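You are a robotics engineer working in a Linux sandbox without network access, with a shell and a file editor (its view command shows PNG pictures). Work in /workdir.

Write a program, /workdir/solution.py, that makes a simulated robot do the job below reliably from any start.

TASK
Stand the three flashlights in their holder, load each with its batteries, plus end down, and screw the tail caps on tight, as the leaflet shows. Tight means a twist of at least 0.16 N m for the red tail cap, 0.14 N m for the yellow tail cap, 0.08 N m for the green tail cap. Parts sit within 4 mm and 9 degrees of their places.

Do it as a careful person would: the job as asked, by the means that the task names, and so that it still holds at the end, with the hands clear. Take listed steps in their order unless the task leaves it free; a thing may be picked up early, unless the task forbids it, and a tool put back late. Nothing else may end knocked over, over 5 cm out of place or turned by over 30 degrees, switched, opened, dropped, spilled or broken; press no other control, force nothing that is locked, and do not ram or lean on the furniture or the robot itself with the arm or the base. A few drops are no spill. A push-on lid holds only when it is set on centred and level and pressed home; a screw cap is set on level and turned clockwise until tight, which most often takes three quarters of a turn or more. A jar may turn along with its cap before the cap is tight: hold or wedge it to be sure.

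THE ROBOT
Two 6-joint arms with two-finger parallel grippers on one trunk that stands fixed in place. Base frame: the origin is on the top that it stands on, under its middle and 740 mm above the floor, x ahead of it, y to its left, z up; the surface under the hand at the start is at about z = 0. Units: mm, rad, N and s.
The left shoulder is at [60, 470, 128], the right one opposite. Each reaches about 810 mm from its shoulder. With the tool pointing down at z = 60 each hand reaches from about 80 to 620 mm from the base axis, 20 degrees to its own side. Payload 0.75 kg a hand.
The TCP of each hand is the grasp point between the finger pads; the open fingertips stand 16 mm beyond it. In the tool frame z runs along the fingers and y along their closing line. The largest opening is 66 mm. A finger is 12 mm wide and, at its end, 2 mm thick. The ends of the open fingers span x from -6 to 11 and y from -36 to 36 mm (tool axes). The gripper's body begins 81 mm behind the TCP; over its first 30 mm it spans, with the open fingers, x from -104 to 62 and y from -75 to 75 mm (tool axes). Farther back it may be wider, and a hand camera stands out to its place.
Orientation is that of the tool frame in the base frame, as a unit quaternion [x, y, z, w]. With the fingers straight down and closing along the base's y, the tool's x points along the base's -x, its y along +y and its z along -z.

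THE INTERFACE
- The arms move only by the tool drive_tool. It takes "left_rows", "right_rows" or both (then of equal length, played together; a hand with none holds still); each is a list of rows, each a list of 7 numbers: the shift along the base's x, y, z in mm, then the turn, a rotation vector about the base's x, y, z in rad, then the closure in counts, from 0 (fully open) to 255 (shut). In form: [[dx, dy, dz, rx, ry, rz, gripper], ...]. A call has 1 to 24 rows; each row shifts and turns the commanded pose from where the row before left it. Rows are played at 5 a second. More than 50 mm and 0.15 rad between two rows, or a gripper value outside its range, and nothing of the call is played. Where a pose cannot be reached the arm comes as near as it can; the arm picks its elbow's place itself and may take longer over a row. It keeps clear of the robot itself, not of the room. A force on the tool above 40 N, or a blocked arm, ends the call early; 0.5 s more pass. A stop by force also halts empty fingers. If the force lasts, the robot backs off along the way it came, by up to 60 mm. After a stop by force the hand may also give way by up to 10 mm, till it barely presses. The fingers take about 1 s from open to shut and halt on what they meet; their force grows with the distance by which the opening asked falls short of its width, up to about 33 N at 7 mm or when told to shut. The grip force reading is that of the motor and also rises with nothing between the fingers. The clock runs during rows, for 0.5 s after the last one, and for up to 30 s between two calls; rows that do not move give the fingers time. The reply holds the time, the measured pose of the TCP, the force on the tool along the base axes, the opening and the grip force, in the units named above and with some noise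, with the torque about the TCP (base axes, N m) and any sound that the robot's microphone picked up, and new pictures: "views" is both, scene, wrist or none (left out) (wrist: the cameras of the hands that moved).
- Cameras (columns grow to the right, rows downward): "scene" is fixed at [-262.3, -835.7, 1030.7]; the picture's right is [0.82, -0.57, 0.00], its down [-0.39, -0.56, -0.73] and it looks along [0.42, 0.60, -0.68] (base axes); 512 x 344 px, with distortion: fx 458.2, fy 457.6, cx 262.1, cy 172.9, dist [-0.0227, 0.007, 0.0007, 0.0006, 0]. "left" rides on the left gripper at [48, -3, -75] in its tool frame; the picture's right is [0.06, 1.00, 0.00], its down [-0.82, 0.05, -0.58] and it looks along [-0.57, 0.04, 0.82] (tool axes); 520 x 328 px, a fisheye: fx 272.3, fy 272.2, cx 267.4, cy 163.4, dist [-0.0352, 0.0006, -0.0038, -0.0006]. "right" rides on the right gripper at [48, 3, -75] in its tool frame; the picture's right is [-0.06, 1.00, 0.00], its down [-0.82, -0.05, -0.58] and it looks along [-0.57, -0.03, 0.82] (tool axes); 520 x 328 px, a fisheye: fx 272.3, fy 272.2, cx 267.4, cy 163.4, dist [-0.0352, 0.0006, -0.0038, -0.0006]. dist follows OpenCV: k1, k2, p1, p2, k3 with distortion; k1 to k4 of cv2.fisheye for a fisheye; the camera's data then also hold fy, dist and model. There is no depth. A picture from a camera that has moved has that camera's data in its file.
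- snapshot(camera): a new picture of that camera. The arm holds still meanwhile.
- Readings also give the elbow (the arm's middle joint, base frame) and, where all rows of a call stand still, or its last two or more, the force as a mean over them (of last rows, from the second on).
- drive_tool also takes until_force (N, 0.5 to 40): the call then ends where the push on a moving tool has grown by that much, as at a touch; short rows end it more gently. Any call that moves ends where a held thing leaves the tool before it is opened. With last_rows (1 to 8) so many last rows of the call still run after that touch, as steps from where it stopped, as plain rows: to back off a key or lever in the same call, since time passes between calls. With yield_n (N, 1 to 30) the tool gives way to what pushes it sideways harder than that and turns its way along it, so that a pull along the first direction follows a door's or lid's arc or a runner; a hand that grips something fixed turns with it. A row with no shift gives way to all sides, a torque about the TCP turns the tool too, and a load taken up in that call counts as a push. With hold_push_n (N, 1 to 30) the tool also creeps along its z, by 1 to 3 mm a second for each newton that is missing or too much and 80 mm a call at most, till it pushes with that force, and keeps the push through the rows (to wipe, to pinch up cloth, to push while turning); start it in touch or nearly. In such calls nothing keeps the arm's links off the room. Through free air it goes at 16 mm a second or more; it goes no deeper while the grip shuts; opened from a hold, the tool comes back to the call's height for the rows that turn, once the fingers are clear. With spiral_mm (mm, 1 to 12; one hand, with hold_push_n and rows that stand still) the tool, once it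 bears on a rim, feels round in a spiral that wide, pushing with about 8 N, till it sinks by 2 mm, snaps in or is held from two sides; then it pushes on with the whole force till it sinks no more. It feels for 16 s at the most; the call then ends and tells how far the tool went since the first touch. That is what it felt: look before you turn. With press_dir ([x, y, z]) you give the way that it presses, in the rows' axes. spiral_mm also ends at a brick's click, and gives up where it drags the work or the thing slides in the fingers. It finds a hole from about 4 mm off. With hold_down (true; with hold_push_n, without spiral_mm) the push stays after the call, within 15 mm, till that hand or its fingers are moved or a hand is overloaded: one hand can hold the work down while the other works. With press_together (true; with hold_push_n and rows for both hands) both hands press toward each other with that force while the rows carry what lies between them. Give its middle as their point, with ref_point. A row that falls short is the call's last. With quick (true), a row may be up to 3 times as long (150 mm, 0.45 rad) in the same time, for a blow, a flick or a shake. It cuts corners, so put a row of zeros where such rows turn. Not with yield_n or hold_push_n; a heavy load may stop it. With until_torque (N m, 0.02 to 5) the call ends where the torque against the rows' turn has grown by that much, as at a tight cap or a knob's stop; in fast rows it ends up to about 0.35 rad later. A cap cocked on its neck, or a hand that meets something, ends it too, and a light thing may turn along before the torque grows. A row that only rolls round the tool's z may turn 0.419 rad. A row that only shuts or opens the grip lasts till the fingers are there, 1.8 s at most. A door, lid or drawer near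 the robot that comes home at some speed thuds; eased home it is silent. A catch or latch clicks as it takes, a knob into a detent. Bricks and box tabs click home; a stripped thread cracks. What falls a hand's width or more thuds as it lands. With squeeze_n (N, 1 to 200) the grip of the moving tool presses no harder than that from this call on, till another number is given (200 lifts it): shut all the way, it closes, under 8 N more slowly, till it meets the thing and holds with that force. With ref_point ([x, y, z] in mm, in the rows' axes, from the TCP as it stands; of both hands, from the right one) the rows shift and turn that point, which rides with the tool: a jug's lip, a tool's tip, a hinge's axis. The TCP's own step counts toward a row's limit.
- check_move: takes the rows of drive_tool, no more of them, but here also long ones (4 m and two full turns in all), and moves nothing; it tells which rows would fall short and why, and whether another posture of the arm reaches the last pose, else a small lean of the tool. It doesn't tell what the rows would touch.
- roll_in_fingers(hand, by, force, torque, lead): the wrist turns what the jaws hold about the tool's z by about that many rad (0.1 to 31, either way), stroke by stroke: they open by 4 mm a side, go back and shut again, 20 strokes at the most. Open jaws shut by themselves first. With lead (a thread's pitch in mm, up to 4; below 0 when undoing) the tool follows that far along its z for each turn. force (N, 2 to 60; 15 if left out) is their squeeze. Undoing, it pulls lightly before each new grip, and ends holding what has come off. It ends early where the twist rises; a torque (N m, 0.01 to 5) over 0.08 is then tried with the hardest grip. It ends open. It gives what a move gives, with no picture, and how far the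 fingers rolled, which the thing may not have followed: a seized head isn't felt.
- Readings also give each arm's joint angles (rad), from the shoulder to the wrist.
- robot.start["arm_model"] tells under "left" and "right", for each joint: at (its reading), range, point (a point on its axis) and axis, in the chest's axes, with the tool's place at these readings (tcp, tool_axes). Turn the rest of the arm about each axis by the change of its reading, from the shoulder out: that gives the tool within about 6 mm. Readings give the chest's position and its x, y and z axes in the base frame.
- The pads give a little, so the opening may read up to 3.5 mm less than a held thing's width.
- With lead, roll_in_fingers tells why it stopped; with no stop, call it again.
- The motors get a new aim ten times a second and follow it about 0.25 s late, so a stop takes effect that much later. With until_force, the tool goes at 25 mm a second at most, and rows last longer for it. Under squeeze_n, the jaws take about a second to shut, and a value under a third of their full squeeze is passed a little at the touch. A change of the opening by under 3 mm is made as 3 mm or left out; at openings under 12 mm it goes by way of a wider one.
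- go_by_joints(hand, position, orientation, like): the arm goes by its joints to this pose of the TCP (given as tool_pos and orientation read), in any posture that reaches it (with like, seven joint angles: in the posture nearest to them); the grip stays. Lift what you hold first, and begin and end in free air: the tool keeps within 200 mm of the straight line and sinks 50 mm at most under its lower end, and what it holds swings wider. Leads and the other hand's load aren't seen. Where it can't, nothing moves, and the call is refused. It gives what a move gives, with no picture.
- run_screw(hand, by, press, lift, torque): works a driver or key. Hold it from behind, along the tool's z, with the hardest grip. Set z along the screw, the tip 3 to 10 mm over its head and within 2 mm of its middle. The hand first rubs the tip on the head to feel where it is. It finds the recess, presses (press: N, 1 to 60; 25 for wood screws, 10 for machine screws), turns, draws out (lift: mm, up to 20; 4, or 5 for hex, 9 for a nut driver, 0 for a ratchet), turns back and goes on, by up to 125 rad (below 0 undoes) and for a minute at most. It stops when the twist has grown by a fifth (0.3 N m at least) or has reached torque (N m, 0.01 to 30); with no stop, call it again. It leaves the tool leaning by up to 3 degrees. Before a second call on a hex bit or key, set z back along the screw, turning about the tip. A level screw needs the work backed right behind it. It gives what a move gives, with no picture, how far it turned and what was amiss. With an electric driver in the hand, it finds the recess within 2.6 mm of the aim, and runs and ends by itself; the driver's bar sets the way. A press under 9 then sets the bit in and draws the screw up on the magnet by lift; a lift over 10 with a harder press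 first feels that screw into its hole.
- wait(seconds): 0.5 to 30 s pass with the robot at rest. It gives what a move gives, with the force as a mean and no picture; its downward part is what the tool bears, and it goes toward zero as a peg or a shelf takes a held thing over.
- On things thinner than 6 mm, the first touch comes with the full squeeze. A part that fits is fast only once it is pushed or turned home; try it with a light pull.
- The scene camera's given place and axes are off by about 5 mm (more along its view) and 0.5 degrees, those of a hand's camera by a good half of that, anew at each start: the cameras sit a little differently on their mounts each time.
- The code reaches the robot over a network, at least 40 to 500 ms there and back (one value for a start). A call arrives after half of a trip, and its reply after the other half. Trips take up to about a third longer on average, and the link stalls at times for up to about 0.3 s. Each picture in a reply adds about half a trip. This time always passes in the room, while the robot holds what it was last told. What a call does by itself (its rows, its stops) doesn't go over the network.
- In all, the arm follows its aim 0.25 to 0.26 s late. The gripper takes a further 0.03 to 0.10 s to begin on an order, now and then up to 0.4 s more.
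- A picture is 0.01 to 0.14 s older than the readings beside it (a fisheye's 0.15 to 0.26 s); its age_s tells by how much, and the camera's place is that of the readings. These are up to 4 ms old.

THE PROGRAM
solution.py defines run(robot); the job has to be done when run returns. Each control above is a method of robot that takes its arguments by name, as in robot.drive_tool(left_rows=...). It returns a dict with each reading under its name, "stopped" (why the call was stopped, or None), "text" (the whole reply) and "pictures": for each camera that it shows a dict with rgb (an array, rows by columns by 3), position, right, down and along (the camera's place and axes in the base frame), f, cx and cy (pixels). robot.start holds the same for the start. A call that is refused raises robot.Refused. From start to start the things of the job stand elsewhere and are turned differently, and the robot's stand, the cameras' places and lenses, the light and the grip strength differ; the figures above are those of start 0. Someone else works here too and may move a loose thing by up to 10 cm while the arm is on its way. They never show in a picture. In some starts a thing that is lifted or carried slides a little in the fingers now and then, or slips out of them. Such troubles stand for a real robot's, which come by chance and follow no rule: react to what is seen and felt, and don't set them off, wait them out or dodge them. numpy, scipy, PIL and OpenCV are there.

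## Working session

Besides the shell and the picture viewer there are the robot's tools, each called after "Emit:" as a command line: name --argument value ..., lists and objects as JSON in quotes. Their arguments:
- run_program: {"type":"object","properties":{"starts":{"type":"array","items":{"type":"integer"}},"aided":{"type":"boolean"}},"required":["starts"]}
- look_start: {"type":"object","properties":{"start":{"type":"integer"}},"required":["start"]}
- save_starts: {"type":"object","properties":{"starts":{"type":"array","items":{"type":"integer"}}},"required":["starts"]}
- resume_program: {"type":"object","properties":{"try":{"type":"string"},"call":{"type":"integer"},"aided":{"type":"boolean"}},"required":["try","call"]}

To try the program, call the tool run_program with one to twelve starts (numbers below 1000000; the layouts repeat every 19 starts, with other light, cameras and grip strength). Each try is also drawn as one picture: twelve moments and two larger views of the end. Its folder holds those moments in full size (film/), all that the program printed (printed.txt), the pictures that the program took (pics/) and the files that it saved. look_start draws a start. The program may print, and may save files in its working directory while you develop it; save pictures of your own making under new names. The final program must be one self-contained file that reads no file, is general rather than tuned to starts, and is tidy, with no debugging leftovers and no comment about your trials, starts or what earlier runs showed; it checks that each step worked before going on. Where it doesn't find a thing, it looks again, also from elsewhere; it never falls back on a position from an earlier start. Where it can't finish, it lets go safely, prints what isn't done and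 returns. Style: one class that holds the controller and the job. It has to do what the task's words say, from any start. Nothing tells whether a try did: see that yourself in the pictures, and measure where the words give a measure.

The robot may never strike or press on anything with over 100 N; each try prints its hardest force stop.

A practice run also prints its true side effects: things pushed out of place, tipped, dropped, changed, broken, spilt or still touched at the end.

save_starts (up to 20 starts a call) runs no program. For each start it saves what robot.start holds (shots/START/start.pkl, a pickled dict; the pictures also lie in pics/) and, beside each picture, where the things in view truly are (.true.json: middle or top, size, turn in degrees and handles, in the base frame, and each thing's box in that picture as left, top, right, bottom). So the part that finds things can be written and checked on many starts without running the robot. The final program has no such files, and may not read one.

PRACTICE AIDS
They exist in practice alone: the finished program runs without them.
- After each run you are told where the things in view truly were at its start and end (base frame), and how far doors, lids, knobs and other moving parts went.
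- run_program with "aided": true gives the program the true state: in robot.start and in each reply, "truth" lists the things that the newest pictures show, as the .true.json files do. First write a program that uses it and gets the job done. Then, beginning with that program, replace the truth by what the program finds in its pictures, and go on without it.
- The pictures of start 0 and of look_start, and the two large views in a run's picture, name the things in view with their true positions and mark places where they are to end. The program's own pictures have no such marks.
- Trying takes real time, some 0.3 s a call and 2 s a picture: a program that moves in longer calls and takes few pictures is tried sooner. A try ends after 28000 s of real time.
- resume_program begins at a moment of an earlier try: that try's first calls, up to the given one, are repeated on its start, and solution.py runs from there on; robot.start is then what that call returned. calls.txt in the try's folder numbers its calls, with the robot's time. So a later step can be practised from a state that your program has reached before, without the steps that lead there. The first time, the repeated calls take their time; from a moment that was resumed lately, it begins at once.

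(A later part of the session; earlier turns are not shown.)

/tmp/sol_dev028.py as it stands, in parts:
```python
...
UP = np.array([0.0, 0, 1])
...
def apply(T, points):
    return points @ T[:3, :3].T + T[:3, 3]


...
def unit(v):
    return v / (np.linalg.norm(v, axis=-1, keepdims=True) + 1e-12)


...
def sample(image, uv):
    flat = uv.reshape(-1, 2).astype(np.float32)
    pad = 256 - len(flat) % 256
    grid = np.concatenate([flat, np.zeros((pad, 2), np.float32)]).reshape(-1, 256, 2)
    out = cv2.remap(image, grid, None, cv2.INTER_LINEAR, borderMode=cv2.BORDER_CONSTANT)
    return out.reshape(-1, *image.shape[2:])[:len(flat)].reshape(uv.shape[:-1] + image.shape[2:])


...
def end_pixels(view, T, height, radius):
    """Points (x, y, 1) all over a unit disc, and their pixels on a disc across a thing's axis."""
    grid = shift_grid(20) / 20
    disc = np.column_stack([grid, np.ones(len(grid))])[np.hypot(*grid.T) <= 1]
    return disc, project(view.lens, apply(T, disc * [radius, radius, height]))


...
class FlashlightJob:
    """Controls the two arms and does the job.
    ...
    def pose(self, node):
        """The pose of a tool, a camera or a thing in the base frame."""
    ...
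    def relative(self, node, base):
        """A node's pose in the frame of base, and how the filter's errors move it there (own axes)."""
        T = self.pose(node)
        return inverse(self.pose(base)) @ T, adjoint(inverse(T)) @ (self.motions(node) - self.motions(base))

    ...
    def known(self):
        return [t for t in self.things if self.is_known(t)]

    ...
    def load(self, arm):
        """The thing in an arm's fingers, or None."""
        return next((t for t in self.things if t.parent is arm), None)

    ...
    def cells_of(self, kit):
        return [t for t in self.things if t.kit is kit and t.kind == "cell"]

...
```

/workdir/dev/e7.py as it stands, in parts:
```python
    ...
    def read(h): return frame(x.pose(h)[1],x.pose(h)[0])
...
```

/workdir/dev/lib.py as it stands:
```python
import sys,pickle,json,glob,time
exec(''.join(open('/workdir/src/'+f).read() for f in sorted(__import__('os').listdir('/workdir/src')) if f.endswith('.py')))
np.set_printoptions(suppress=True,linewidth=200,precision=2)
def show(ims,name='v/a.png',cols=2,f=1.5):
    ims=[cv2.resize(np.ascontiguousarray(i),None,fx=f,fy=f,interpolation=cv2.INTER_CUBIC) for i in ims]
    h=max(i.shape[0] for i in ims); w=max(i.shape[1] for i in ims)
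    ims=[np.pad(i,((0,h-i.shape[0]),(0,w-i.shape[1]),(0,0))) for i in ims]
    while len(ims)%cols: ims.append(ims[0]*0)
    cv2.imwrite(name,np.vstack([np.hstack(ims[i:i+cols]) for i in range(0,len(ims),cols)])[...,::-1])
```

View /workdir/v/a.png

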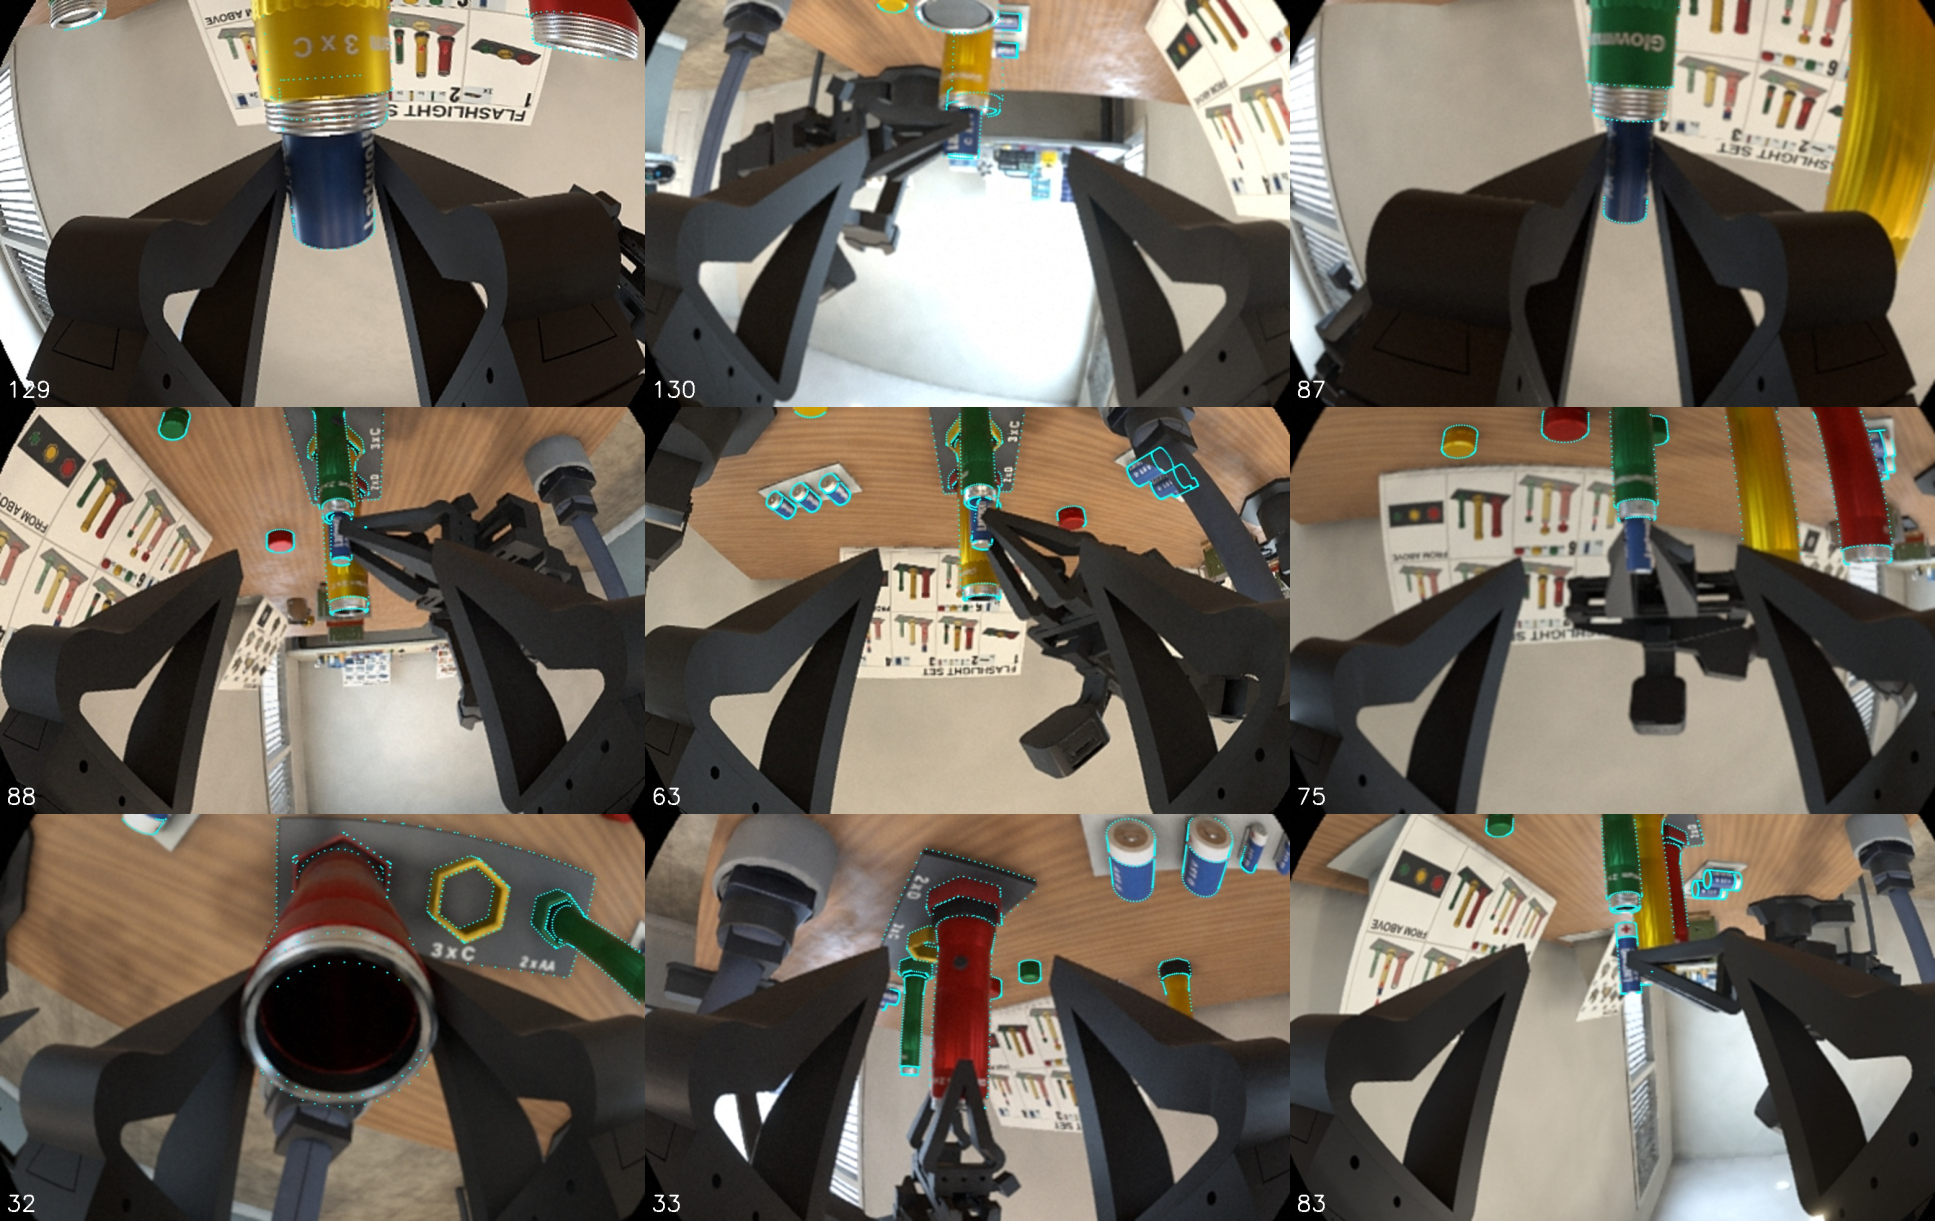

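```bash
cd /workdir; cat dev/rp.py; sed -n '/^def read_picture/,/^def /p' src/d_vis.py; sed -n '/^def make_things/,/^def /p' src/d_vis.py; for s in 206 207 208; do echo == $s; grep -B4 "flashlight is not seen" runs/028_start$s/notes.txt | cut -d'#' -f1 | cut -c1-170; done
```

```text
"""replay a run's own solution.py against its log; hook file optional"""
import sys,pickle,os
run=sys.argv[1]
os.makedirs('/tmp/rp',exist_ok=True); os.chdir('/tmp/rp')
class End(Exception): pass
class Replay:
    class Refused(Exception): pass
    def __init__(s,run): s.L=pickle.load(open(f'/workdir/runs/{run}/log.pkl','rb')); s.start=s.L[0][2]; s.i=0
    def __getattr__(s,n):
        def f(**k):
            s.i+=1
            if s.i>=len(s.L) or s.L[s.i][0]!=n: raise End((s.i,n))
            return s.L[s.i][2]
        return f
exec(open(f'/workdir/runs/{run}/solution.py').read())
Rec.save=lambda s:None
if len(sys.argv)>2: exec(open(sys.argv[2] if sys.argv[2][0]=='/' else '/workdir/dev/'+sys.argv[2]).read())
try: run(Replay(sys.argv[1]))
except End as e: print('end',e)
def read_picture(picture, gains=1.0):
    """A picture with its lens, its given pose and a likeness map for each material and for the table."""
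    rgb = picture["rgb"] * gains
    rgb = np.where(picture["rgb"] >= 250, rgb.max(2, keepdims=True), rgb)
    rgb = cv2.GaussianBlur(rgb.astype(np.float32), (0, 0), 0.6)
    r, g, b = np.moveaxis((rgb + 5) / (rgb + 5).sum(2, keepdims=True), 2, 0)
    value, tint = rgb.max(2), np.hypot(r - 0.34, b - 0.325)
    like = np.stack([
        ramp(g, 0.305, 0.265) * ramp(r, 0.39, 0.46),
        ramp(b, 0.185, 0.135) * ramp(g, 0.27, 0.31) * ramp(r - g, -0.03, 0.02),
        ramp(g - r, 0.0, 0.06) * ramp(g - b, 0.03, 0.08),
        ramp(b - r, 0.06, 0.15) * ramp(b - g, 0.03, 0.08),
        np.maximum(ramp(value, 85, 50) * ramp(tint, 0.16, 0.09), ramp(value, 50, 30)),
        ramp(value, 170, 130) * ramp(tint, 0.085, 0.05),
        ramp(value, 60, 110) * ramp(tint, 0.10, 0.06)], 0).astype(np.float32)
    wood = ramp(r - b, 0.09, 0.13) * ramp(r - g, 0.03, 0.06) * ramp(g, 0.28, 0.30) * ramp(b, 0.13, 0.16)
    lens = Bag(f=np.array([picture["f"], picture["fy"]]), c=np.array([picture["cx"], picture["cy"]]),
               dist=np.array(picture["dist"], float))
    axes = np.column_stack([picture["right"], picture["down"], picture["along"]])
    pose = frame(Rotation.from_matrix(axes).as_matrix(), picture["position"])
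    return Bag(picture=picture, rgb=rgb, like=like, wood=wood.astype(np.float32), lens=lens, pose=pose)


def clear_of_fingers(view, mount, opening):
def make_things():
    """The holder, and for each kit its flashlight, cells and cap."""
    def thing(name, kind, kit, colour, radius, length, anchor, parts):
        area = 900 if kind == "holder" else radius * length * (1.0 if kind == "light" else 1.5)
        return Bag(name=name, kind=kind, kit=kit, colour=colour, radius=radius, length=length, parts=parts, area=area,
                   anchor=np.array(anchor, float), parent=None, pose=None, last_pose=None, ghost=None, sought=0,
                   fallen=False, turned=0.0, done=False)

    parts = [solid(SLATE, 4, 2.3, PLATE_TOP, (130, 50))]
    for k in KITS:
        bore, at = k.flat + 0.85, (k.socket, SOCKET_Y)
        parts += [solid(k.colour, 6, PLATE_TOP, SOCKET_TOP - 1.7, bore + 4, centre=at, bore=(bore, bore)),
                  solid(k.colour, 6, SOCKET_TOP - 1.7, SOCKET_TOP, bore + 4, centre=at, bore=(bore, bore + 1.5))]
    things = [thing("holder", "holder", None, YELLOW, 140, SOCKET_TOP, (KITS[1].socket, SOCKET_Y, 22), parts)]
    for k in KITS:
        neck, lip = k.height - THREAD_LENGTH, k.height - 1.4
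        things.append(thing(f"{k.name} flashlight", "light", k, k.colour, k.flat * 1.1, k.height, (0, 0, k.height * 0.55), [
            solid(BLACK, 6, 0, 21.5, k.flat), solid(k.colour, 0, 21.5, 41, k.flat - 0.6, k.tube),
            solid(k.colour, 0, 41, neck, k.tube), solid(PALE, 0, neck, lip, k.thread),
            solid(PALE, 0, lip, k.height, k.thread, k.thread - 0.8, bore=(k.bore, k.bore + 1.3)),
            solid(BLACK, 0, lip - 1, lip + 0.02, k.bore)]))
        things.append(thing(f"{k.name} tail cap", "cap", k, k.colour, k.cap, CAP_HEIGHT, (0, 0, CAP_HEIGHT / 2), [
            solid(k.colour, 0, 0, CAP_HEIGHT - 2, k.cap), solid(k.colour, 0, CAP_HEIGHT - 2, CAP_HEIGHT, k.cap, k.cap - 1.4)]))
        r, end = k.cell_radius, k.cell_length
        for n in range(k.cells):
            things.append(thing(f"{k.cell} cell {n + 1}", "cell", k, BLUE, r, end, (0, 0, (k.band + end) / 2), [
                solid(PALE, 0, 2.3, k.band, r), solid(BLUE, 0, k.band, k.band + 4, r),
                solid(BLUE, 0, k.band + 4, end - 5, r, trust=0.2), solid(BLUE, 0, end - 5, end - 0.1, r),
                solid(PALE, 0, end - 0.1, end, r - 0.8)]))
    for index, one in enumerate(things):
        one.slot = slice(36 + 6 * index, 42 + 6 * index)
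    return things


def assembly(holder, contents, kit):
== 206
 78 c231 l tip [-1.1 0.1 15.5] sd [0.6 0.8 0.4] lean [-0.5 -0.1] gl0.00/0 A10.83/0 < g1.1,-0.5  
 79 c232 r tip [-1.1 0.1 15.4] sd [0.5 0.8 0.3] lean [-0.7 -0.3] gl0.46/0 gl+0.47/1 A10.75/0 <  
REFIT green flashlight False
REFIT green flashlight False
MISHAP the green flashlight is not seen where it was expected
--
 80 c237 l tip [ 1.2 -2.4 44.6] sd [1. 1. 0.5] lean [0.6 0.4] A10.81/0 < rlx g0.2,-2.8 rlx w1,244,0.26  
 81 c238 r tip [ 1. -2.3 44.5] sd [0.8 0.9 0.4] lean [0.7 0.5] gl0.41/0 gl+0.41/1 A10.76/0 <  
REFIT green flashlight False
REFIT green flashlight False
MISHAP the green flashlight is not seen where it was expected
--
 83 c243 r tip [ 0. 0. 42.4] sd [0.8 0.9 0.4] lean [ 0.5 -0.1] gl0.47/1 gl+0.52/1 A10.68/0 <  
REFIT green flashlight False
REFIT green flashlight False
FORGET holder
MISHAP the green flashlight is not seen where it was expected
== 207
 137 c355 l   < g1.3,-1.7  
CHECK s_C3c 355
 138 c357 l in tool [ 74.9 3.9 331.5] op 66.0 yl0.43/16 yl+0.45/11 <  
REFIT yellow flashlight False
MISHAP the yellow flashlight is not seen where it was expected
== 208
MISHAP the C cell 3 is nowhere to be seen
CHECK s_C3c 536
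 146 c538 l in tool [ 72.3 1.2 325.1] op 66.1 yl0.39/1 yl+0.39/1 < rlx rlx rlx rlx rlx rlx rlx rlx  
REFIT yellow flashlight False
MISHAP the yellow flashlight is not seen where it was expected
```

```bash
cd /workdir; python - <<'E'
import cv2,numpy as np
L=[(206,78),(206,79),(206,81),(206,83),(207,138),(208,146)]
ims=[cv2.resize(cv2.imread(f'runs/028_start{s}/o{n:03d}.jpg'),None,fx=.8,fy=.8,interpolation=cv2.INTER_AREA) for s,n in L]
cv2.imwrite('v/a.png',np.vstack([np.hstack(ims[i:i+2]) for i in (0,2,4)]))
E
sed -n '/^def contour/,/^def colour_share/p' src/d_vis.py
```

```text
def contour(view, thing, T, others=()):
    """The visible edges of a thing that part two materials, with normals from the inner to the outer."""
    points, tangents, trust = edge_points(thing.parts, inverse(T)[:3, 3])
    uv, normal = image_normals(view.lens, T, points, tangents)
    inside = sample(view.clear, uv) > 0.99
    points, trust, uv, normal = points[inside], trust[inside], uv[inside], normal[inside]
    far = np.linalg.norm(apply(T, points), axis=1)
    rays = unproject(view.lens, uv + np.array([-2.0, -0.5, 0.5, 2.0])[:, None, None] * normal).reshape(-1, 3)
    depth, material, owner = (a.reshape(4, -1) for a in cast([(thing, T), *others], rays))
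    swap = np.where((owner[1] == 0) & (owner[2] == 0), material[1] > material[2], owner[2] == 0)
    inner, outer = np.where(swap, material[2], material[1]), np.where(swap, material[1], material[2])
    good = ((inner != outer) & (material[0] == material[1]) & (material[2] == material[3])
            & (depth[1:3].min(0) > far - 4 - far / 25) & (owner[1:3] == 0).any(0)
            & ((owner[1:3] <= 0) | (depth[1:3] > far - 1)).all(0)
            & ~((np.minimum(inner, outer) == BLACK) & (np.maximum(inner, outer) == SLATE)))
    return Bag(points=points[good], uv=uv[good], normal=np.where(swap[:, None], -normal, normal)[good],
               inner=inner[good], outer=outer[good], trust=trust[good], near=ramp(far[good], 260, 150), share=inside.mean())


def likeness(view, materials, uv):
    """How well the picture at uv (first axis: one row for each material given) shows those materials."""
    out = np.zeros(uv.shape[:-1], np.float32)
    for m in np.unique(materials):
        if m != OTHER:
            out[materials == m] = sample(view.like[m], uv[materials == m])
    return out


def match(view, edge, shifts):
    """How well a contour lies on the picture at each of these shifts, from 0 to 1."""
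    some = slice(None, None, max(1, len(edge.uv) // 90))
    uv, n, inner = edge.uv[some, None] + shifts, edge.normal[some, None], edge.inner[some]
    weight = np.where(inner <= BLUE, 1.0, 0.4)
    return weight @ (likeness(view, inner, uv - 2 * n) - likeness(view, inner, uv + 2 * n)) / weight.sum()


def shift_grid(reach):
    axis = np.arange(-(reach // 2), reach // 2 + 1) * 2.0
    return np.stack(np.meshgrid(axis, axis), -1).reshape(-1, 2)


def find_edges(view, edge, reach):
    """For each contour point, the offset along its normal to the edge in the picture, and its quality.

    From near by, shiny outlines mirror the room, so there an edge counts even without the right colours.
    """
    s = np.arange(-reach - 3, reach + 3.1, 0.5)
    uv = edge.uv[:, None] + s[:, None] * edge.normal[:, None]
    along = edge.normal[:, None, ::-1] * [1, -1]
    rgb = (sample(view.rgb, uv) + sample(view.rgb, uv + along) + sample(view.rgb, uv - along)) / 3
    inner, outer = likeness(view, edge.inner, uv), likeness(view, edge.outer, uv)
    mid, clear = np.arange(5, len(s) - 5), sample(view.clear, uv) > 0.99
    near, pale = edge.near[:, None], edge.inner[:, None] == PALE
    deep = likeness(view, edge.inner, uv[:, mid] - 5 * edge.normal[:, None])
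    fits = np.maximum(inner[:, mid - 4], near * deep) * (1 - 0.85 * inner[:, mid + 4])
    fits *= np.where(edge.outer[:, None] == OTHER, 1, 0.4 + 0.6 * outer[:, mid + 4])
    fits = np.maximum(fits, near * np.where(pale, 0.5, 0.4 * (1 - inner[:, mid + 4]))) * clear[:, mid - 4] * clear[:, mid + 4]
    slope = np.zeros(uv.shape[:2])
    slope[:, 1:-1] = np.linalg.norm(rgb[:, 2:] - rgb[:, :-2], axis=2)
    peak = (slope[:, mid] >= slope[:, mid - 1]) & (slope[:, mid] > slope[:, mid + 1])
    quality = peak * fits * ramp(slope[:, mid], 2, 14)
    best = np.argmax(quality * (slope[:, mid] + 1e-6)**0.3 * (1 - 0.4 * (s[mid] / (reach + 0.5))**2), 1)
    rows, k = np.arange(len(best)), mid[best]
    a, b, c = slope[rows, k - 1], slope[rows, k], slope[rows, k + 1]
    return s[k] + np.clip(0.25 * (a - c) / np.minimum(a - 2 * b + c, -1e-6), -0.5, 0.5), quality[rows, best]


def pixel_motions(lens, T, points):
    """How the pixels of a body's points move with a small motion of the body: (points, 2, 6)."""
    P = apply(T, points)
    by_shift = np.stack([(project(lens, P + 0.01 * axis) - project(lens, P)) / 0.01 for axis in T[:3, :3].T], -1)
    return np.concatenate([by_shift, np.cross(points[:, None], by_shift)], -1)


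def fit(view, outline, T, spread):
    """Fits a body to a picture, from its expected pose T in the camera and that pose's covariance.

    outline gives the body's contour at a pose. The result holds the small motion to the pose found,
    what the picture alone tells of it (info, pull) and the share of the contour that it bears out.
    """
    edge, d = outline(T), np.zeros(6)
    if len(edge.uv) < 20:
        return None
    J = pixel_motions(view.lens, T, edge.points)
    whole = J.mean(0)
    doubt = whole @ spread @ whole.T + np.eye(2)
    if np.trace(doubt) > 6:
        shifts = shift_grid(min(3.2 * np.sqrt(np.linalg.eigvalsh(doubt)[1]), 50))
        score = match(view, edge, shifts) - 0.015 * ((shifts @ np.linalg.inv(doubt)) * shifts).sum(1)
        d = spread @ whole.T @ np.linalg.solve(doubt, shifts[np.argmax(score)])
    warp = np.sqrt(np.einsum("nij,jk,nik->n", J - whole, spread, J - whole).max())
    prior = np.linalg.inv(spread)
    warp += 0.7 * np.sqrt(np.trace(doubt)) * edge.near.mean()
    for reach in (12, 9, 6, 4, 3, 2)[0 if warp > 5 else 1 if warp > 3 else 2 if warp > 1.5 else 3:]:
        now = T @ nudge(d)
        edge = outline(now)
        if len(edge.uv) < 20:
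            return None
        offset, quality = find_edges(view, edge, reach)
        J = np.einsum("ni,nij->nj", edge.normal, pixel_motions(view.lens, now, edge.points))
        target, left = J @ d + offset, offset
        for scale in reach / np.array([1.5, 2.5, 3, 3, 3]):
            weight = edge.trust * quality * (quality > 0.1) / (1 + (left / scale)**2)**2 * min(1, 50 / len(offset)) / 0.4**2
            info, pull = J.T @ (weight[:, None] * J), J.T @ (weight * target)
            d = np.linalg.solve(info + prior, pull)
            left = target - J @ d
    counts = edge.trust * np.where(edge.inner == PALE, 0.3, 1)
    borne = (quality > 0.15) & (np.abs(left) < 1.0)
    return Bag(motion=d, pose=T @ nudge(d), info=info, pull=pull, edge=edge, borne=borne,
               support=counts @ borne / counts.sum(), count=(borne & (edge.inner != PALE)).sum(), surprise=d @ prior @ d)


def finger_contour(view, T):
    """The edges of the fully open fingers, for the tool's pose T in the camera."""
    a, b, c, d = FINGER + [0, FULL_OPENING / 2, 0]
    points, tangents = [], []
    for p, q, t in ((a, b, np.linspace(0.1, 0.97, 24)), (b, c, np.linspace(0.2, 0.8, 8)), (c, d, np.linspace(0.04, 0.7, 16))):
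        for side in (-1, 1):
            points.append((p + t[:, None] * (q - p)) * [1, side, 1])
            tangents.append(np.tile((q - p) * [side, 1, side], (len(t), 1)))
    points = np.vstack(points)
    uv, normal = image_normals(view.lens, T, points, np.vstack(tangents))
    return Bag(points=points, uv=uv, normal=normal, inner=np.full(len(uv), BLACK),
               outer=np.full(len(uv), OTHER), trust=np.ones(len(uv)), near=np.zeros(len(uv)))


def spread_on_table(thing, pose, place, heading, height=0.4, lean=0.004):
    """The covariance, in its own frame, of the pose of a thing that rests on something level."""
    to_body = adjoint(inverse(pose) @ shift(*middle(thing, pose)[:2], pose[2, 3]))
    return to_body @ np.diag(np.array([place, place, height, lean, lean, heading])**2) @ to_body.T


def picture_doubt(thing, T, point):
    """The covariance of the errors that stay in a fit around this point of a thing, however sharp the picture."""
    ray = point - inverse(T)[:3, 3]
    far, doubt = np.linalg.norm(ray), np.eye(6) * 0.005**2
    doubt[:3, :3] = np.eye(3) * (0.1 + far / 1200)**2 + np.outer(ray, ray) * ((0.15 + far / 1100) / thing.radius)**2
    doubt = adjoint(shift(*point)) @ doubt @ adjoint(shift(*point)).T
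    doubt[5, 5] += (thing.kind == "light") * (far / 250 / thing.radius)**2
    return doubt


def colour_share(view, thing, T, others, least=0.0):
```

View /workdir/v/a.png

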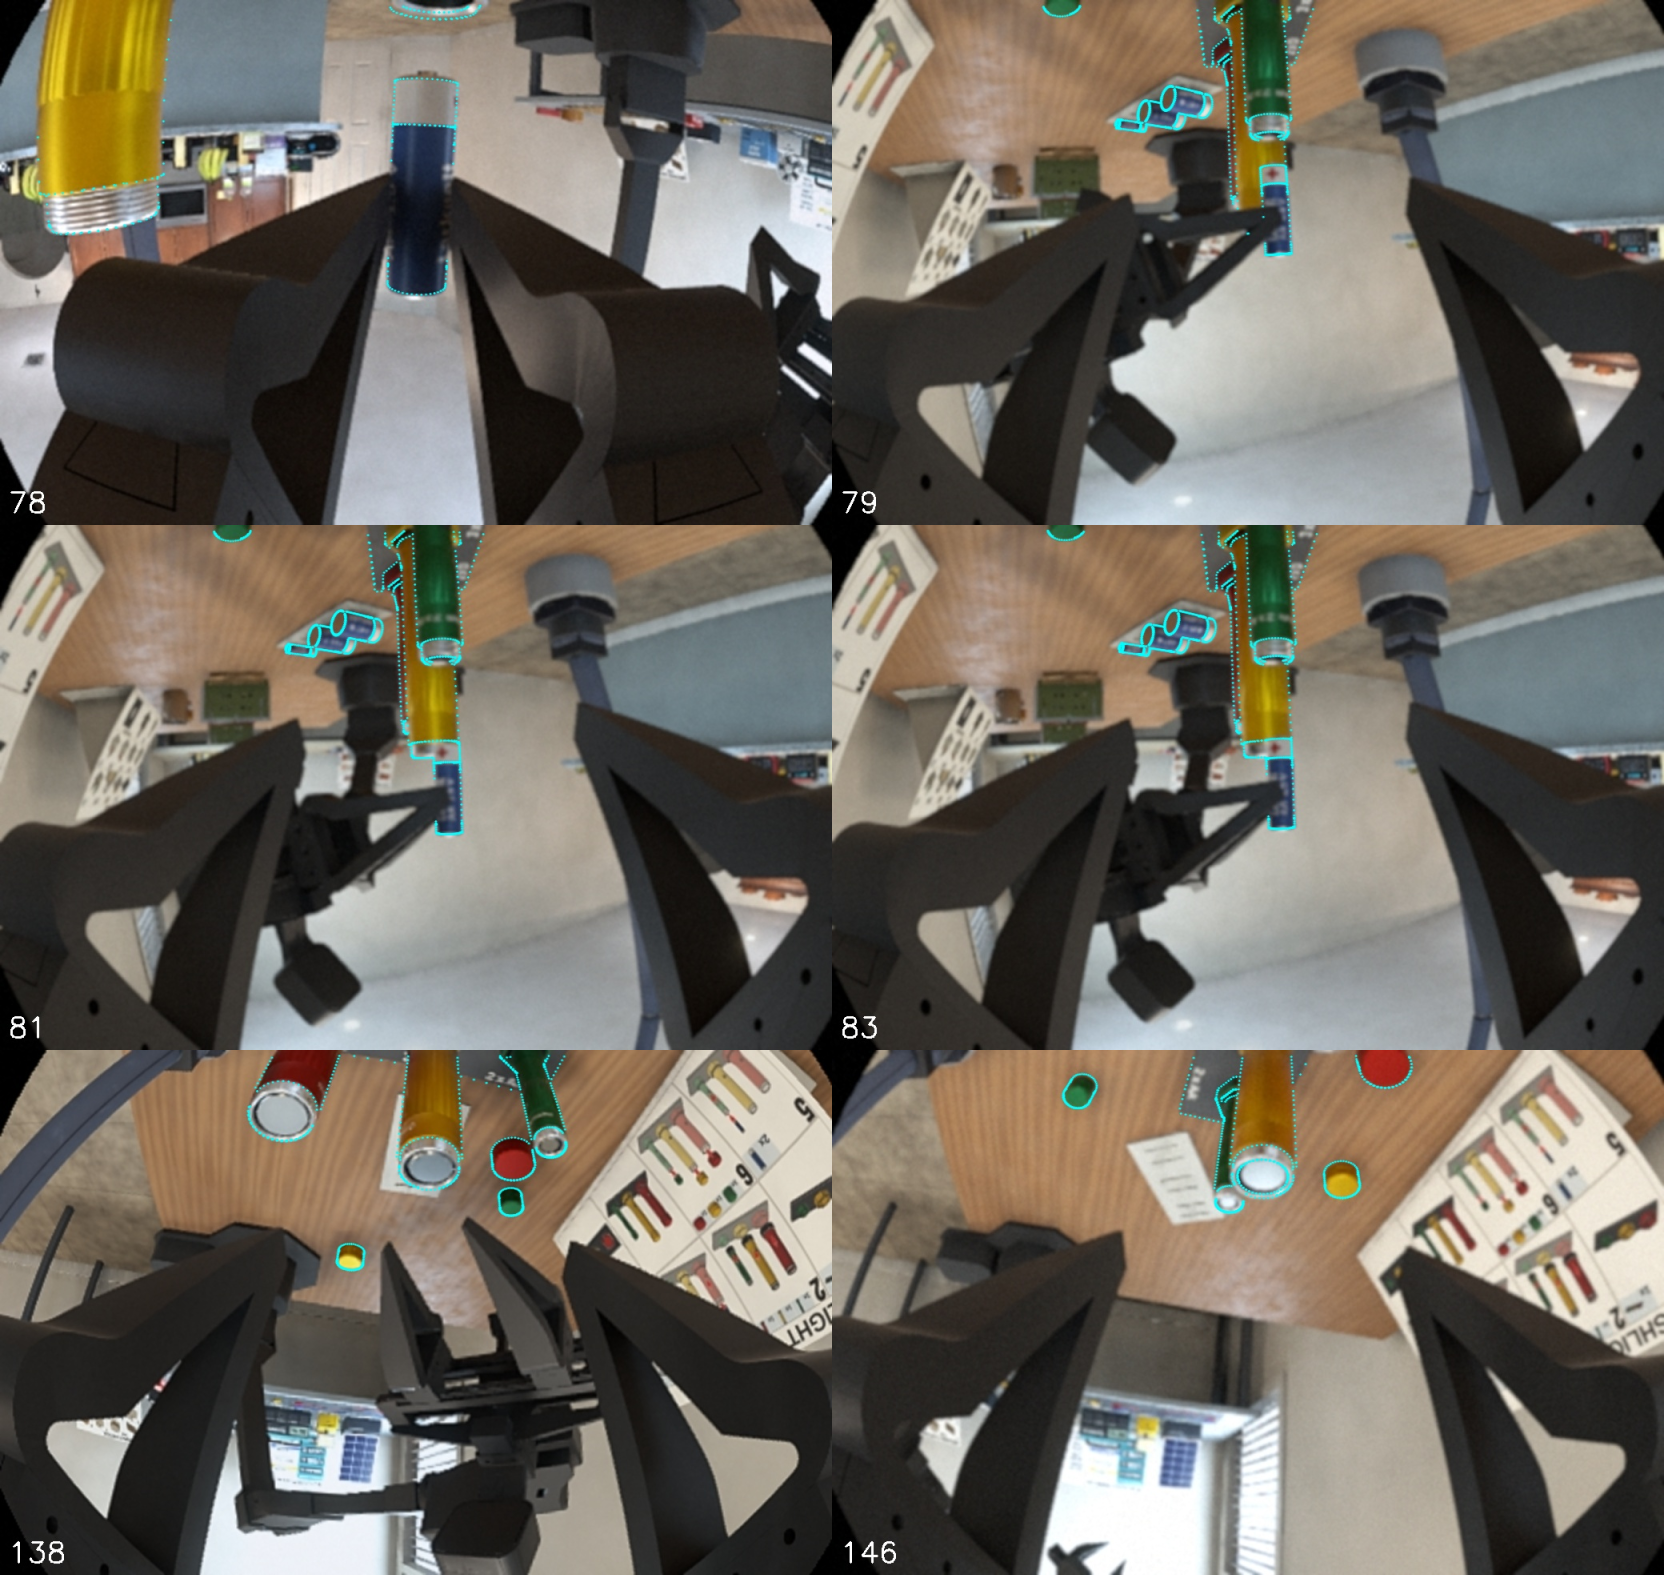

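```bash
cd /workdir; cat > dev/hf.py <<'E'
_f=FlashlightJob.follow
OUT=open(f'/tmp/mouth_{sys.argv[1]}.txt','w')
def follow(s,view,wanted=()):
    seen=_f(s,view,wanted)
    for t in s.known():
        if t.kind=='light' and t.done:
            cap=next(c for c in s.things if c.kit is t.kit and c.kind=='cap')
            if cap.parent is not None: continue
            T=s.relative(t,view.arm.camera)[0]; P=apply(T,UP*t.length); cos=unit(P)@T[:3,2]
            m=apply(s.pose(t),UP*t.length); ray=np.linspace(s.pose(view.arm.camera)[:3,3],m,30)[:,None]
            if cos<-0.42 and np.linalg.norm(P)<330 and P[2]>0 and s.load(view.arm) is None and not (np.linalg.norm(ray-view.screens[:,:3],axis=2)<view.screens[:,3]+10).any():
                uv=end_pixels(view,T,t.length-1,0.5*t.kit.bore)[1]
                if (sample(view.clear,uv)>0.99).all():
                    print(sys.argv[1],s.n,t.kit.name,sum(c.done for c in s.cells_of(t.kit))-t.kit.cells,'%.2f %.0f'%(cos,np.linalg.norm(P)),*np.round(np.median(sample(view.rgb,uv),0)),t in seen,file=OUT,flush=True)
    return seen
FlashlightJob.follow=follow
cv2.imwrite=lambda *a:None
E
(for s in 200 202 204 206 208 210; do OMP_NUM_THREADS=1 python dev/rp.py 028_start$s hf.py; done > /tmp/hf1.log 2>&1 &) ; grep -n "MISHAP\|PICK\|FORGET\|STOP" runs/028_start211/notes.txt | cut -c1-150 | head -60; cat dev/t10.py
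```

```text
1:  STOP 4 go_by_joints None | []
2:  STOP 7 go_by_joints None | []
3:PICK green flashlight left 79
12:PICK green flashlight right 150
29:PICK red flashlight right 213
38:PICK red flashlight left 266
55:PICK yellow flashlight left 328
64:PICK yellow flashlight right 386
71:FORGET AA cell 2
82:PICK AA cell 1 left 459
100:PICK AA cell 2 left 566
106:  STOP 270 drive_tool stopped in row 7 (left hand): the held thing left the tool; the commanded pose is now the measured one | []
107:MISHAP the left arm was stopped in row 7 (left hand): the held thing left the tool; the commanded pose is now the measured one
108:FORGET AA cell 2
109:  STOP 274 go_by_joints None | []
110:PICK AA cell 2 left 615
130:PICK D cell 1 left 685
146:  STOP 356 drive_tool None | ['heard: thud']
149:PICK D cell 2 left 756
155:  STOP 371 drive_tool stopped in row 9 (left hand): the held thing left the tool; the commanded pose is now the measured one | ['heard: thud']
156:MISHAP the left arm was stopped in row 9 (left hand): the held thing left the tool; the commanded pose is now the measured one
157:FORGET D cell 2
158:  STOP 377 go_by_joints None | []
159:MISHAP the D cell 2 is nowhere to be seen
160:MISHAP no way was found to handle the D cell 2
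161:MISHAP no way was found to handle the D cell 2
162:MISHAP no way was found to handle the D cell 2
164:MISHAP no way was found to handle the D cell 2
165:MISHAP no way was found to handle the D cell 2
166:MISHAP no way was found to handle the D cell 2
167:MISHAP no way was found to handle the D cell 2
168:MISHAP no way was found to handle the D cell 2
170:MISHAP no way was found to handle the D cell 2
171:MISHAP no way was found to handle the D cell 2
172:MISHAP no way was found to handle the D cell 2
173:MISHAP no way was found to handle the D cell 2
174:MISHAP no way was found to handle the D cell 2
176:PICK C cell 1 right 1049
194:  STOP 507 drive_tool None | ['heard: thud']
197:PICK C cell 2 right 1115
213:PICK C cell 3 right 1175
217:  STOP 551 drive_tool stopped in row 7 (right hand): the held thing left the tool; the commanded pose is now the measured one | []
218:MISHAP the right arm was stopped in row 7 (right hand): the held thing left the tool; the commanded pose is now the measured one
219:FORGET C cell 3
220:  STOP 556 go_by_joints None | []
221:MISHAP the C cell 3 is nowhere to be seen
222:PICK C cell 3 right 1312
246:PICK green tail cap right 1406
275:  STOP 725 drive_tool stopped in row 10 (right hand): the torque grew by the amount asked; the commanded pose is now the measured one | []
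280:PICK yellow tail cap right 1614
281:  STOP 761 go_by_joints None | []
314:  STOP 845 drive_tool stopped in row 5 (right hand): the torque grew by the amount asked; the commanded pose is now the measured one | []
319:  STOP 860 go_by_joints None | []
from t7 import *
from collections import Counter
for s in map(int,sys.argv[1:]):
    rng=np.random.default_rng(s); out=[]; t0=time.time()
    for kind in ('light','cell','cap','cap'):
        j=scene(s)
        for t in j.things:
            if t.kind=='light' and kind!='light': g=j.goal_of(t); t.parent,t.pose=g.base,g.seats[0]
            if t.kind=='cell' and kind=='cap': t.pose=None
        for _ in range(3):
            t=rng.choice([t for t in j.known() if t.kind==kind]); keep=t.pose; t.fallen=True
            w=j.world(j.arms[0],[t],False); w.floor=-99
            while True:
                st=stances(t,True); k=rng.choice([0,len(st)-1,rng.integers(4,len(st)-1)],p=[0,0,1] if kind=='light' else [0.1,0.25,0.65]); p=np.array([rng.uniform(120,450),rng.uniform(-380,380),0])
                t.pose=shift(*(p-middle(t,st[k])*[1,1,0]))@st[k]
                B=load_balls(t,t.pose)
                if (gaps(B[:,:3],w)-B[:,3]).min()>3: room=(gaps(B[:,:3],w)-B[:,3]).min(); break
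            txt=f"{t.name[0]}{kind[:2]}{'ILU'[int(round(t.pose[2,2]))+1]}"; g=j.goal_of(t); p0=p
            for n in range(5):
                if j.plan(t,t.pose,g): txt+=str(n); break
                r=j.plan_relay(t,t.pose,g)
                if r is None: txt+=f'NONE{n}@{p0[0]:.0f},{p0[1]:.0f},r{room:.0f}'; break
                t.pose=r.goal.seats[0]; t.fallen=abs(t.pose[2,2])<0.5; g=j.goal_of(t)
            else: txt+='LOOP'
            out.append(txt); t.pose=keep; t.fallen=False
    print(s,' '.join(out),round(time.time()-t0),flush=True)
```

View /workdir/runs/028_start211/film.png

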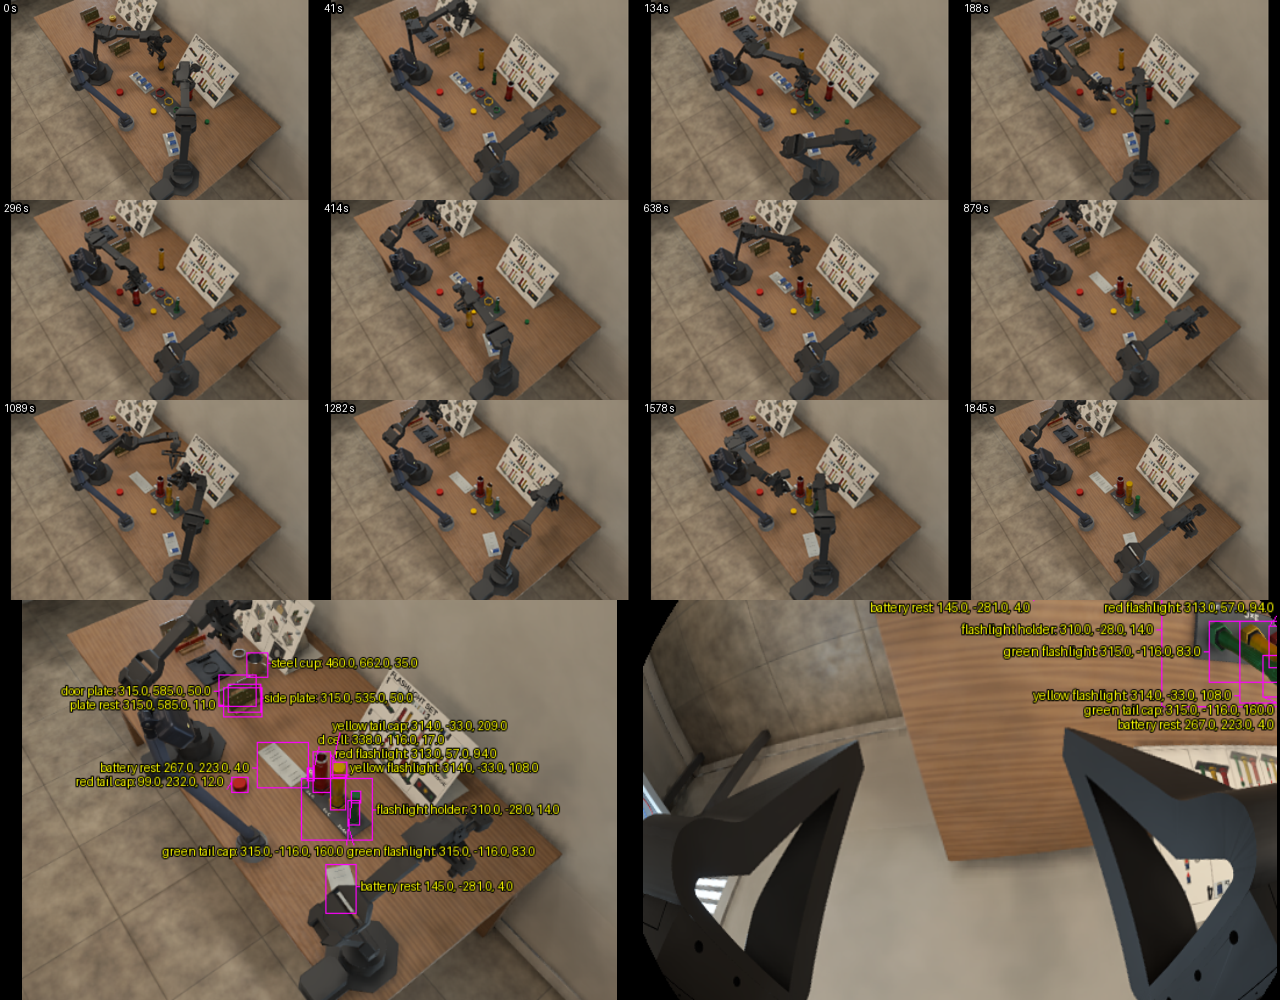

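```bash
cd /workdir; for f in runs/02[0-8]*/notes.txt runs/01*/notes.txt; do python - $f <<'E'
import sys
L=open(sys.argv[1]).read().split('\n'); last=''
for i,l in enumerate(L):
    if l.startswith('PICK'): last=l
    if 'STOP' in l and 'held thing left' in l:
        nxt=[x[:50] for x in L[i+2:i+40] if x.startswith(('MISHAP','PICK','CHECK'))][:3]
        print(sys.argv[1][5:-10],last[5:],l.split()[1],l.split('row')[1][:3],'thud' in l,nxt)
E
done; cat dev/t7.py; cat /tmp/hf1.log
```

```text
021_start0 red flashlight right 252 126  5  False ['PICK red flashlight right 307', 'MISHAP the red flashlight is not seen where it was', 'MISHAP the right arm was stopped in row 5 (right h']
021_start0 red flashlight right 307 152  5  False ['PICK red flashlight right 360', 'MISHAP the red flashlight is not seen where it was', 'MISHAP the right arm was stopped in row 5 (right h']
021_start0 red flashlight right 360 178  5  False ['PICK red flashlight right 411', 'MISHAP the red flashlight is not seen where it was', 'MISHAP the right arm was stopped in row 5 (right h']
021_start0 red flashlight right 411 204  5  False ['PICK red flashlight right 461', 'MISHAP the red flashlight is not seen where it was', 'MISHAP the right arm was stopped in row 5 (right h']
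021_start0 red flashlight right 461 229  5  False ['PICK red flashlight right 511', 'MISHAP the red flashlight is not seen where it was', 'MISHAP the red flashlight is not seen where it was']
021_start0 AA cell 1 left 970 469  22 True ["MISHAP the left arm can't reach that far", 'MISHAP no free way was found for the left arm', 'MISHAP no free way was found for the left arm']
021_start11 green flashlight left 70 47  9  False ['PICK green flashlight left 154', 'PICK red flashlight right 209', 'PICK red flashlight left 268']
021_start3 D cell 2 left 394 208  10 False ['PICK D cell 2 left 440', 'PICK C cell 1 right 498', 'PICK C cell 2 right 561']
022_start38 yellow tail cap right 1328 844  1  False []
022_start40 yellow tail cap right 1294 872  2  False []
022_start43 AA cell 2 left 582 272  8  False ['PICK AA cell 2 left 638', 'MISHAP the AA cell 2 does not go in', 'CHECK s_A2c 330']
022_start43 yellow tail cap right 1500 943  1  False []
022_start45 yellow tail cap right 1019 759  1  False []
022_start49 D cell 2 left 550 299  9  True ['PICK D cell 2 left 602', 'CHECK s_D2c 342', 'PICK C cell 1 right 660']
022_start49 yellow tail cap left 1207 644  10 False ['PICK yellow tail cap right 1267', 'PICK yellow tail cap left 1312', 'MISHAP the yellow tail cap is not seen where it wa']
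028_start201 C cell 2 right 749 415  12 True ['PICK C cell 2 right 802', 'CHECK s_C2c 462', 'PICK C cell 3 right 861']
028_start208 yellow tail cap right 1450 735  8  False ['PICK yellow tail cap right 1507']
028_start211 AA cell 2 left 566 270  7  False ['PICK AA cell 2 left 615', 'CHECK s_A2c 318', 'PICK D cell 1 left 685']
028_start211 D cell 2 left 756 371  9  True ['MISHAP the D cell 2 is nowhere to be seen', 'MISHAP no way was found to handle the D cell 2', 'MISHAP no way was found to handle the D cell 2']
028_start211 C cell 3 right 1175 551  7  False ['MISHAP the C cell 3 is nowhere to be seen', 'PICK C cell 3 right 1312', 'CHECK s_C3c 649']
019_start2 C cell 3 right 894 543  12 False ['MISHAP no way was found to handle the C cell 3', 'MISHAP no way was found to handle the C cell 3', 'PICK AA cell 1 left 1300']
from lib import *
from lay import truth
from sv import tname
class R: pass
LEAF={1:(618,-9,-92),4:None}
def scene(s):
    r=R(); r.start=pickle.load(open(f'shots/{s}/start.pkl','rb')); j=FlashlightJob(r); T=truth(s); used=[]
    for t in j.things:
        g=next((x for x in T if x['name']==tname(t) and not any(x is u for u in used)),None)
        if g is None: continue
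        used.append(g); a=np.radians(g['yaw'])
        t.pose=shift(*g['centre'])@(spin(a+np.pi/2)@frame(turn(1,np.pi/2)) if t.kind=='cell' else spin(a))@shift(0,0,-t.length/2)
    pts=map_points(); taken=np.zeros(MAP_SHAPE[:2],bool)
    L=[x for x in T if 'leaflet' in x['name']]
    c,a=(L[0]['centre'],L[0]['yaw']) if L else ({6:(554,-190,0),10:(543,-91,0)}.get(s,(max(x['centre'][0] for x in T if abs(x['centre'][1])<300)+150,-100,0)),-90)
    d=np.abs(apply(inverse(shift(*c)@spin(np.radians(a))),pts)); taken|=(d[...,0]<220)&(d[...,1]<108)
    ymax=max(x['centre'][1] for x in T if 'cell' in x['name'] or 'cap' in x['name'] or x['name'].endswith('flashlight'))
    taken|=(pts[...,1]>max(ymax+130,360))&(pts[...,0]>200); taken|=pts[...,0]<-60; taken|=np.hypot(pts[...,0],pts[...,1])<50
    j.bare=~taken
    for t in j.known():
        if t.kind=='cell': j.bare&=np.linalg.norm(pts-middle(t,t.pose),axis=-1)>45
    for p in SHOULDER.values(): j.bare&=np.linalg.norm((pts-p)[...,:2],axis=-1)>115
    depth=np.cumsum(taken&(pts[...,0]>400),axis=0)*MAP_STEP; j.field=distance_field(taken*np.clip(50+2.2*depth,95,280))
    for a in j.arms: a.q=PARKED*MIRROR[a.hand]
    return j
if __name__=='__main__':
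  for s in map(int,sys.argv[1:]):
    j=scene(s); t0=time.time(); out=[]
    for t in [j.light_of(KITS[k]) for k in (2,0,1)]+[t for t in j.things if t.kind=='cell']+[t for k in (2,0,1) for t in j.things if t.kind=='cap' and t.kit is KITS[k]]:
        if t.pose is None: continue
        g=j.goal_of(t); p=j.plan(t,t.pose,g); txt=(t.name[0]+t.kind[0] if t.kind!='cell' else t.kit.cell)+':'
        if p is None:
            r=j.plan_relay(t,t.pose,g)
            if r: txt+=f'[{r.plan.arm.hand[0]} {r.plan.cost:.1f}]'; t.pose=r.goal.seats[0]; p=j.plan(t,t.pose,g)
        txt+=f'{p.arm.hand[0]}{p.cost:.1f}' if p else 'NONE'
        out.append(txt); t.parent,t.pose=g.base,g.seats[0]@shift(0,0,-40*(t.kind=='cell'))
    print(s,' '.join(out),round(time.time()-t0),flush=True)
```

```bash
cd /workdir; sed -n '/^def stances/,/^def [a-r]/p' src/d_vis.py; sed -n '/^def middle/,+3p' src/d_vis.py; sed -n '/^def plus_sign/,/^def e/p' src/d_vis.py; sed -n '/^def colour_share/,/^def /p' src/d_vis.py; sed -n '/^def bare_table/,/^def /p' src/d_vis.py; cat dev/lib.py
```

```text
def stances(thing, fallen):
    """The poses in which a thing may rest on the table; after a fall there are more of them."""
    if thing.kind == "holder":
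        return [spin(a) for a in circle(60)]
    standing = [spin(a) for a in circle(24)[:4 if thing.kind == "light" else 1]]
    height = thing.kit.flat if thing.kind == "light" else thing.radius
    slope = np.arctan((thing.kit.flat - thing.kit.tube) / thing.length) if thing.kind == "light" else 0
    lying = [spin(a) @ frame(turn(1, np.pi / 2 + slope), UP * (height + (0 if fallen else REST_LIFT))) for a in circle(48 if thing.kind == "light" else 24)]
    if not fallen:
        return lying if thing.kind == "cell" else standing
    return standing + lying + [frame(turn(0, np.pi), UP * thing.length)]


# ---------------------------------------------------------------- fitting models to pictures

def span(planes, eye, rays):
    """Where rays from eye enter and leave a convex body."""
    slope = rays @ planes[:, :3].T
    t = (planes[:, 3] - planes[:, :3] @ eye) / np.where(np.abs(slope) < 1e-9, 1e-9, slope)
    return np.where(slope < 0, t, -1e9).max(1), np.where(slope >= 0, t, 1e9).min(1)


def cast(bodies, rays):
def middle(thing, pose):
    return apply(pose, UP * thing.length / 2)


def plus_sign(view, cell, T, up):
    """How much whiter a picture is on a cell's plus band than beyond its other end: a log of the ratio."""
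    facing = unit((unit(inverse(T)[:3, 3]) + 0.6 * up) * [1, 1, 0]) * cell.radius
    z = np.linspace(2.5, 9, 6)
    uv = project(view.lens, apply(T, facing + UP * np.array([cell.kit.band - z, cell.length + z])[..., None]))
    if sample(view.clear, uv).min() < 0.99:
        return 0.0
    plus, minus = sample(view.rgb, uv).min(-1).mean(1) + 1
    return np.log(plus / minus)


def end_pixels(view, T, height, radius):
def colour_share(view, thing, T, others, least=0.0):
    """The mean likeness of the pixels that a thing's coloured faces should fill; None if too small a part shows."""
    uv = project(view.lens, apply(T, np.vstack([p.points for p in thing.parts])))
    uv = np.stack(np.meshgrid(*np.linspace(uv.min(0), uv.max(0), 26).T), -1).reshape(-1, 2)
    rays = unproject(view.lens, uv)
    material = cast([(thing, T)], rays)[1]
    mine = (material <= BLUE) & (cast([(thing, T), *others], rays)[2] == 0) & (sample(view.clear, uv) > 0.99)
    return likeness(view, material[mine], uv[mine]).mean() if mine.sum() > max(25, least * (material <= BLUE).sum()) else None


def plus_sign(view, cell, T, up):
def bare_table(view):
    """The pixels well inside a stretch of smooth wood."""
    grey = np.log(cv2.GaussianBlur(view.rgb.sum(2), (0, 0), 0.8) + 30)
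    smooth = np.hypot(*np.gradient(grey)) < 0.06
    return cv2.erode(((view.wood > 0.4) * smooth * view.clear).astype(np.float32), np.ones((9, 9)))


def sample(image, uv):
import sys,pickle,json,glob,time
exec(''.join(open('/workdir/src/'+f).read() for f in sorted(__import__('os').listdir('/workdir/src')) if f.endswith('.py')))
np.set_printoptions(suppress=True,linewidth=200,precision=2)
def show(ims,name='v/a.png',cols=2,f=1.5):
    ims=[cv2.resize(np.ascontiguousarray(i),None,fx=f,fy=f,interpolation=cv2.INTER_CUBIC) for i in ims]
    h=max(i.shape[0] for i in ims); w=max(i.shape[1] for i in ims)
    ims=[np.pad(i,((0,h-i.shape[0]),(0,w-i.shape[1]),(0,0))) for i in ims]
    while len(ims)%cols: ims.append(ims[0]*0)
    cv2.imwrite(name,np.vstack([np.hstack(ims[i:i+cols]) for i in range(0,len(ims),cols)])[...,::-1])
```

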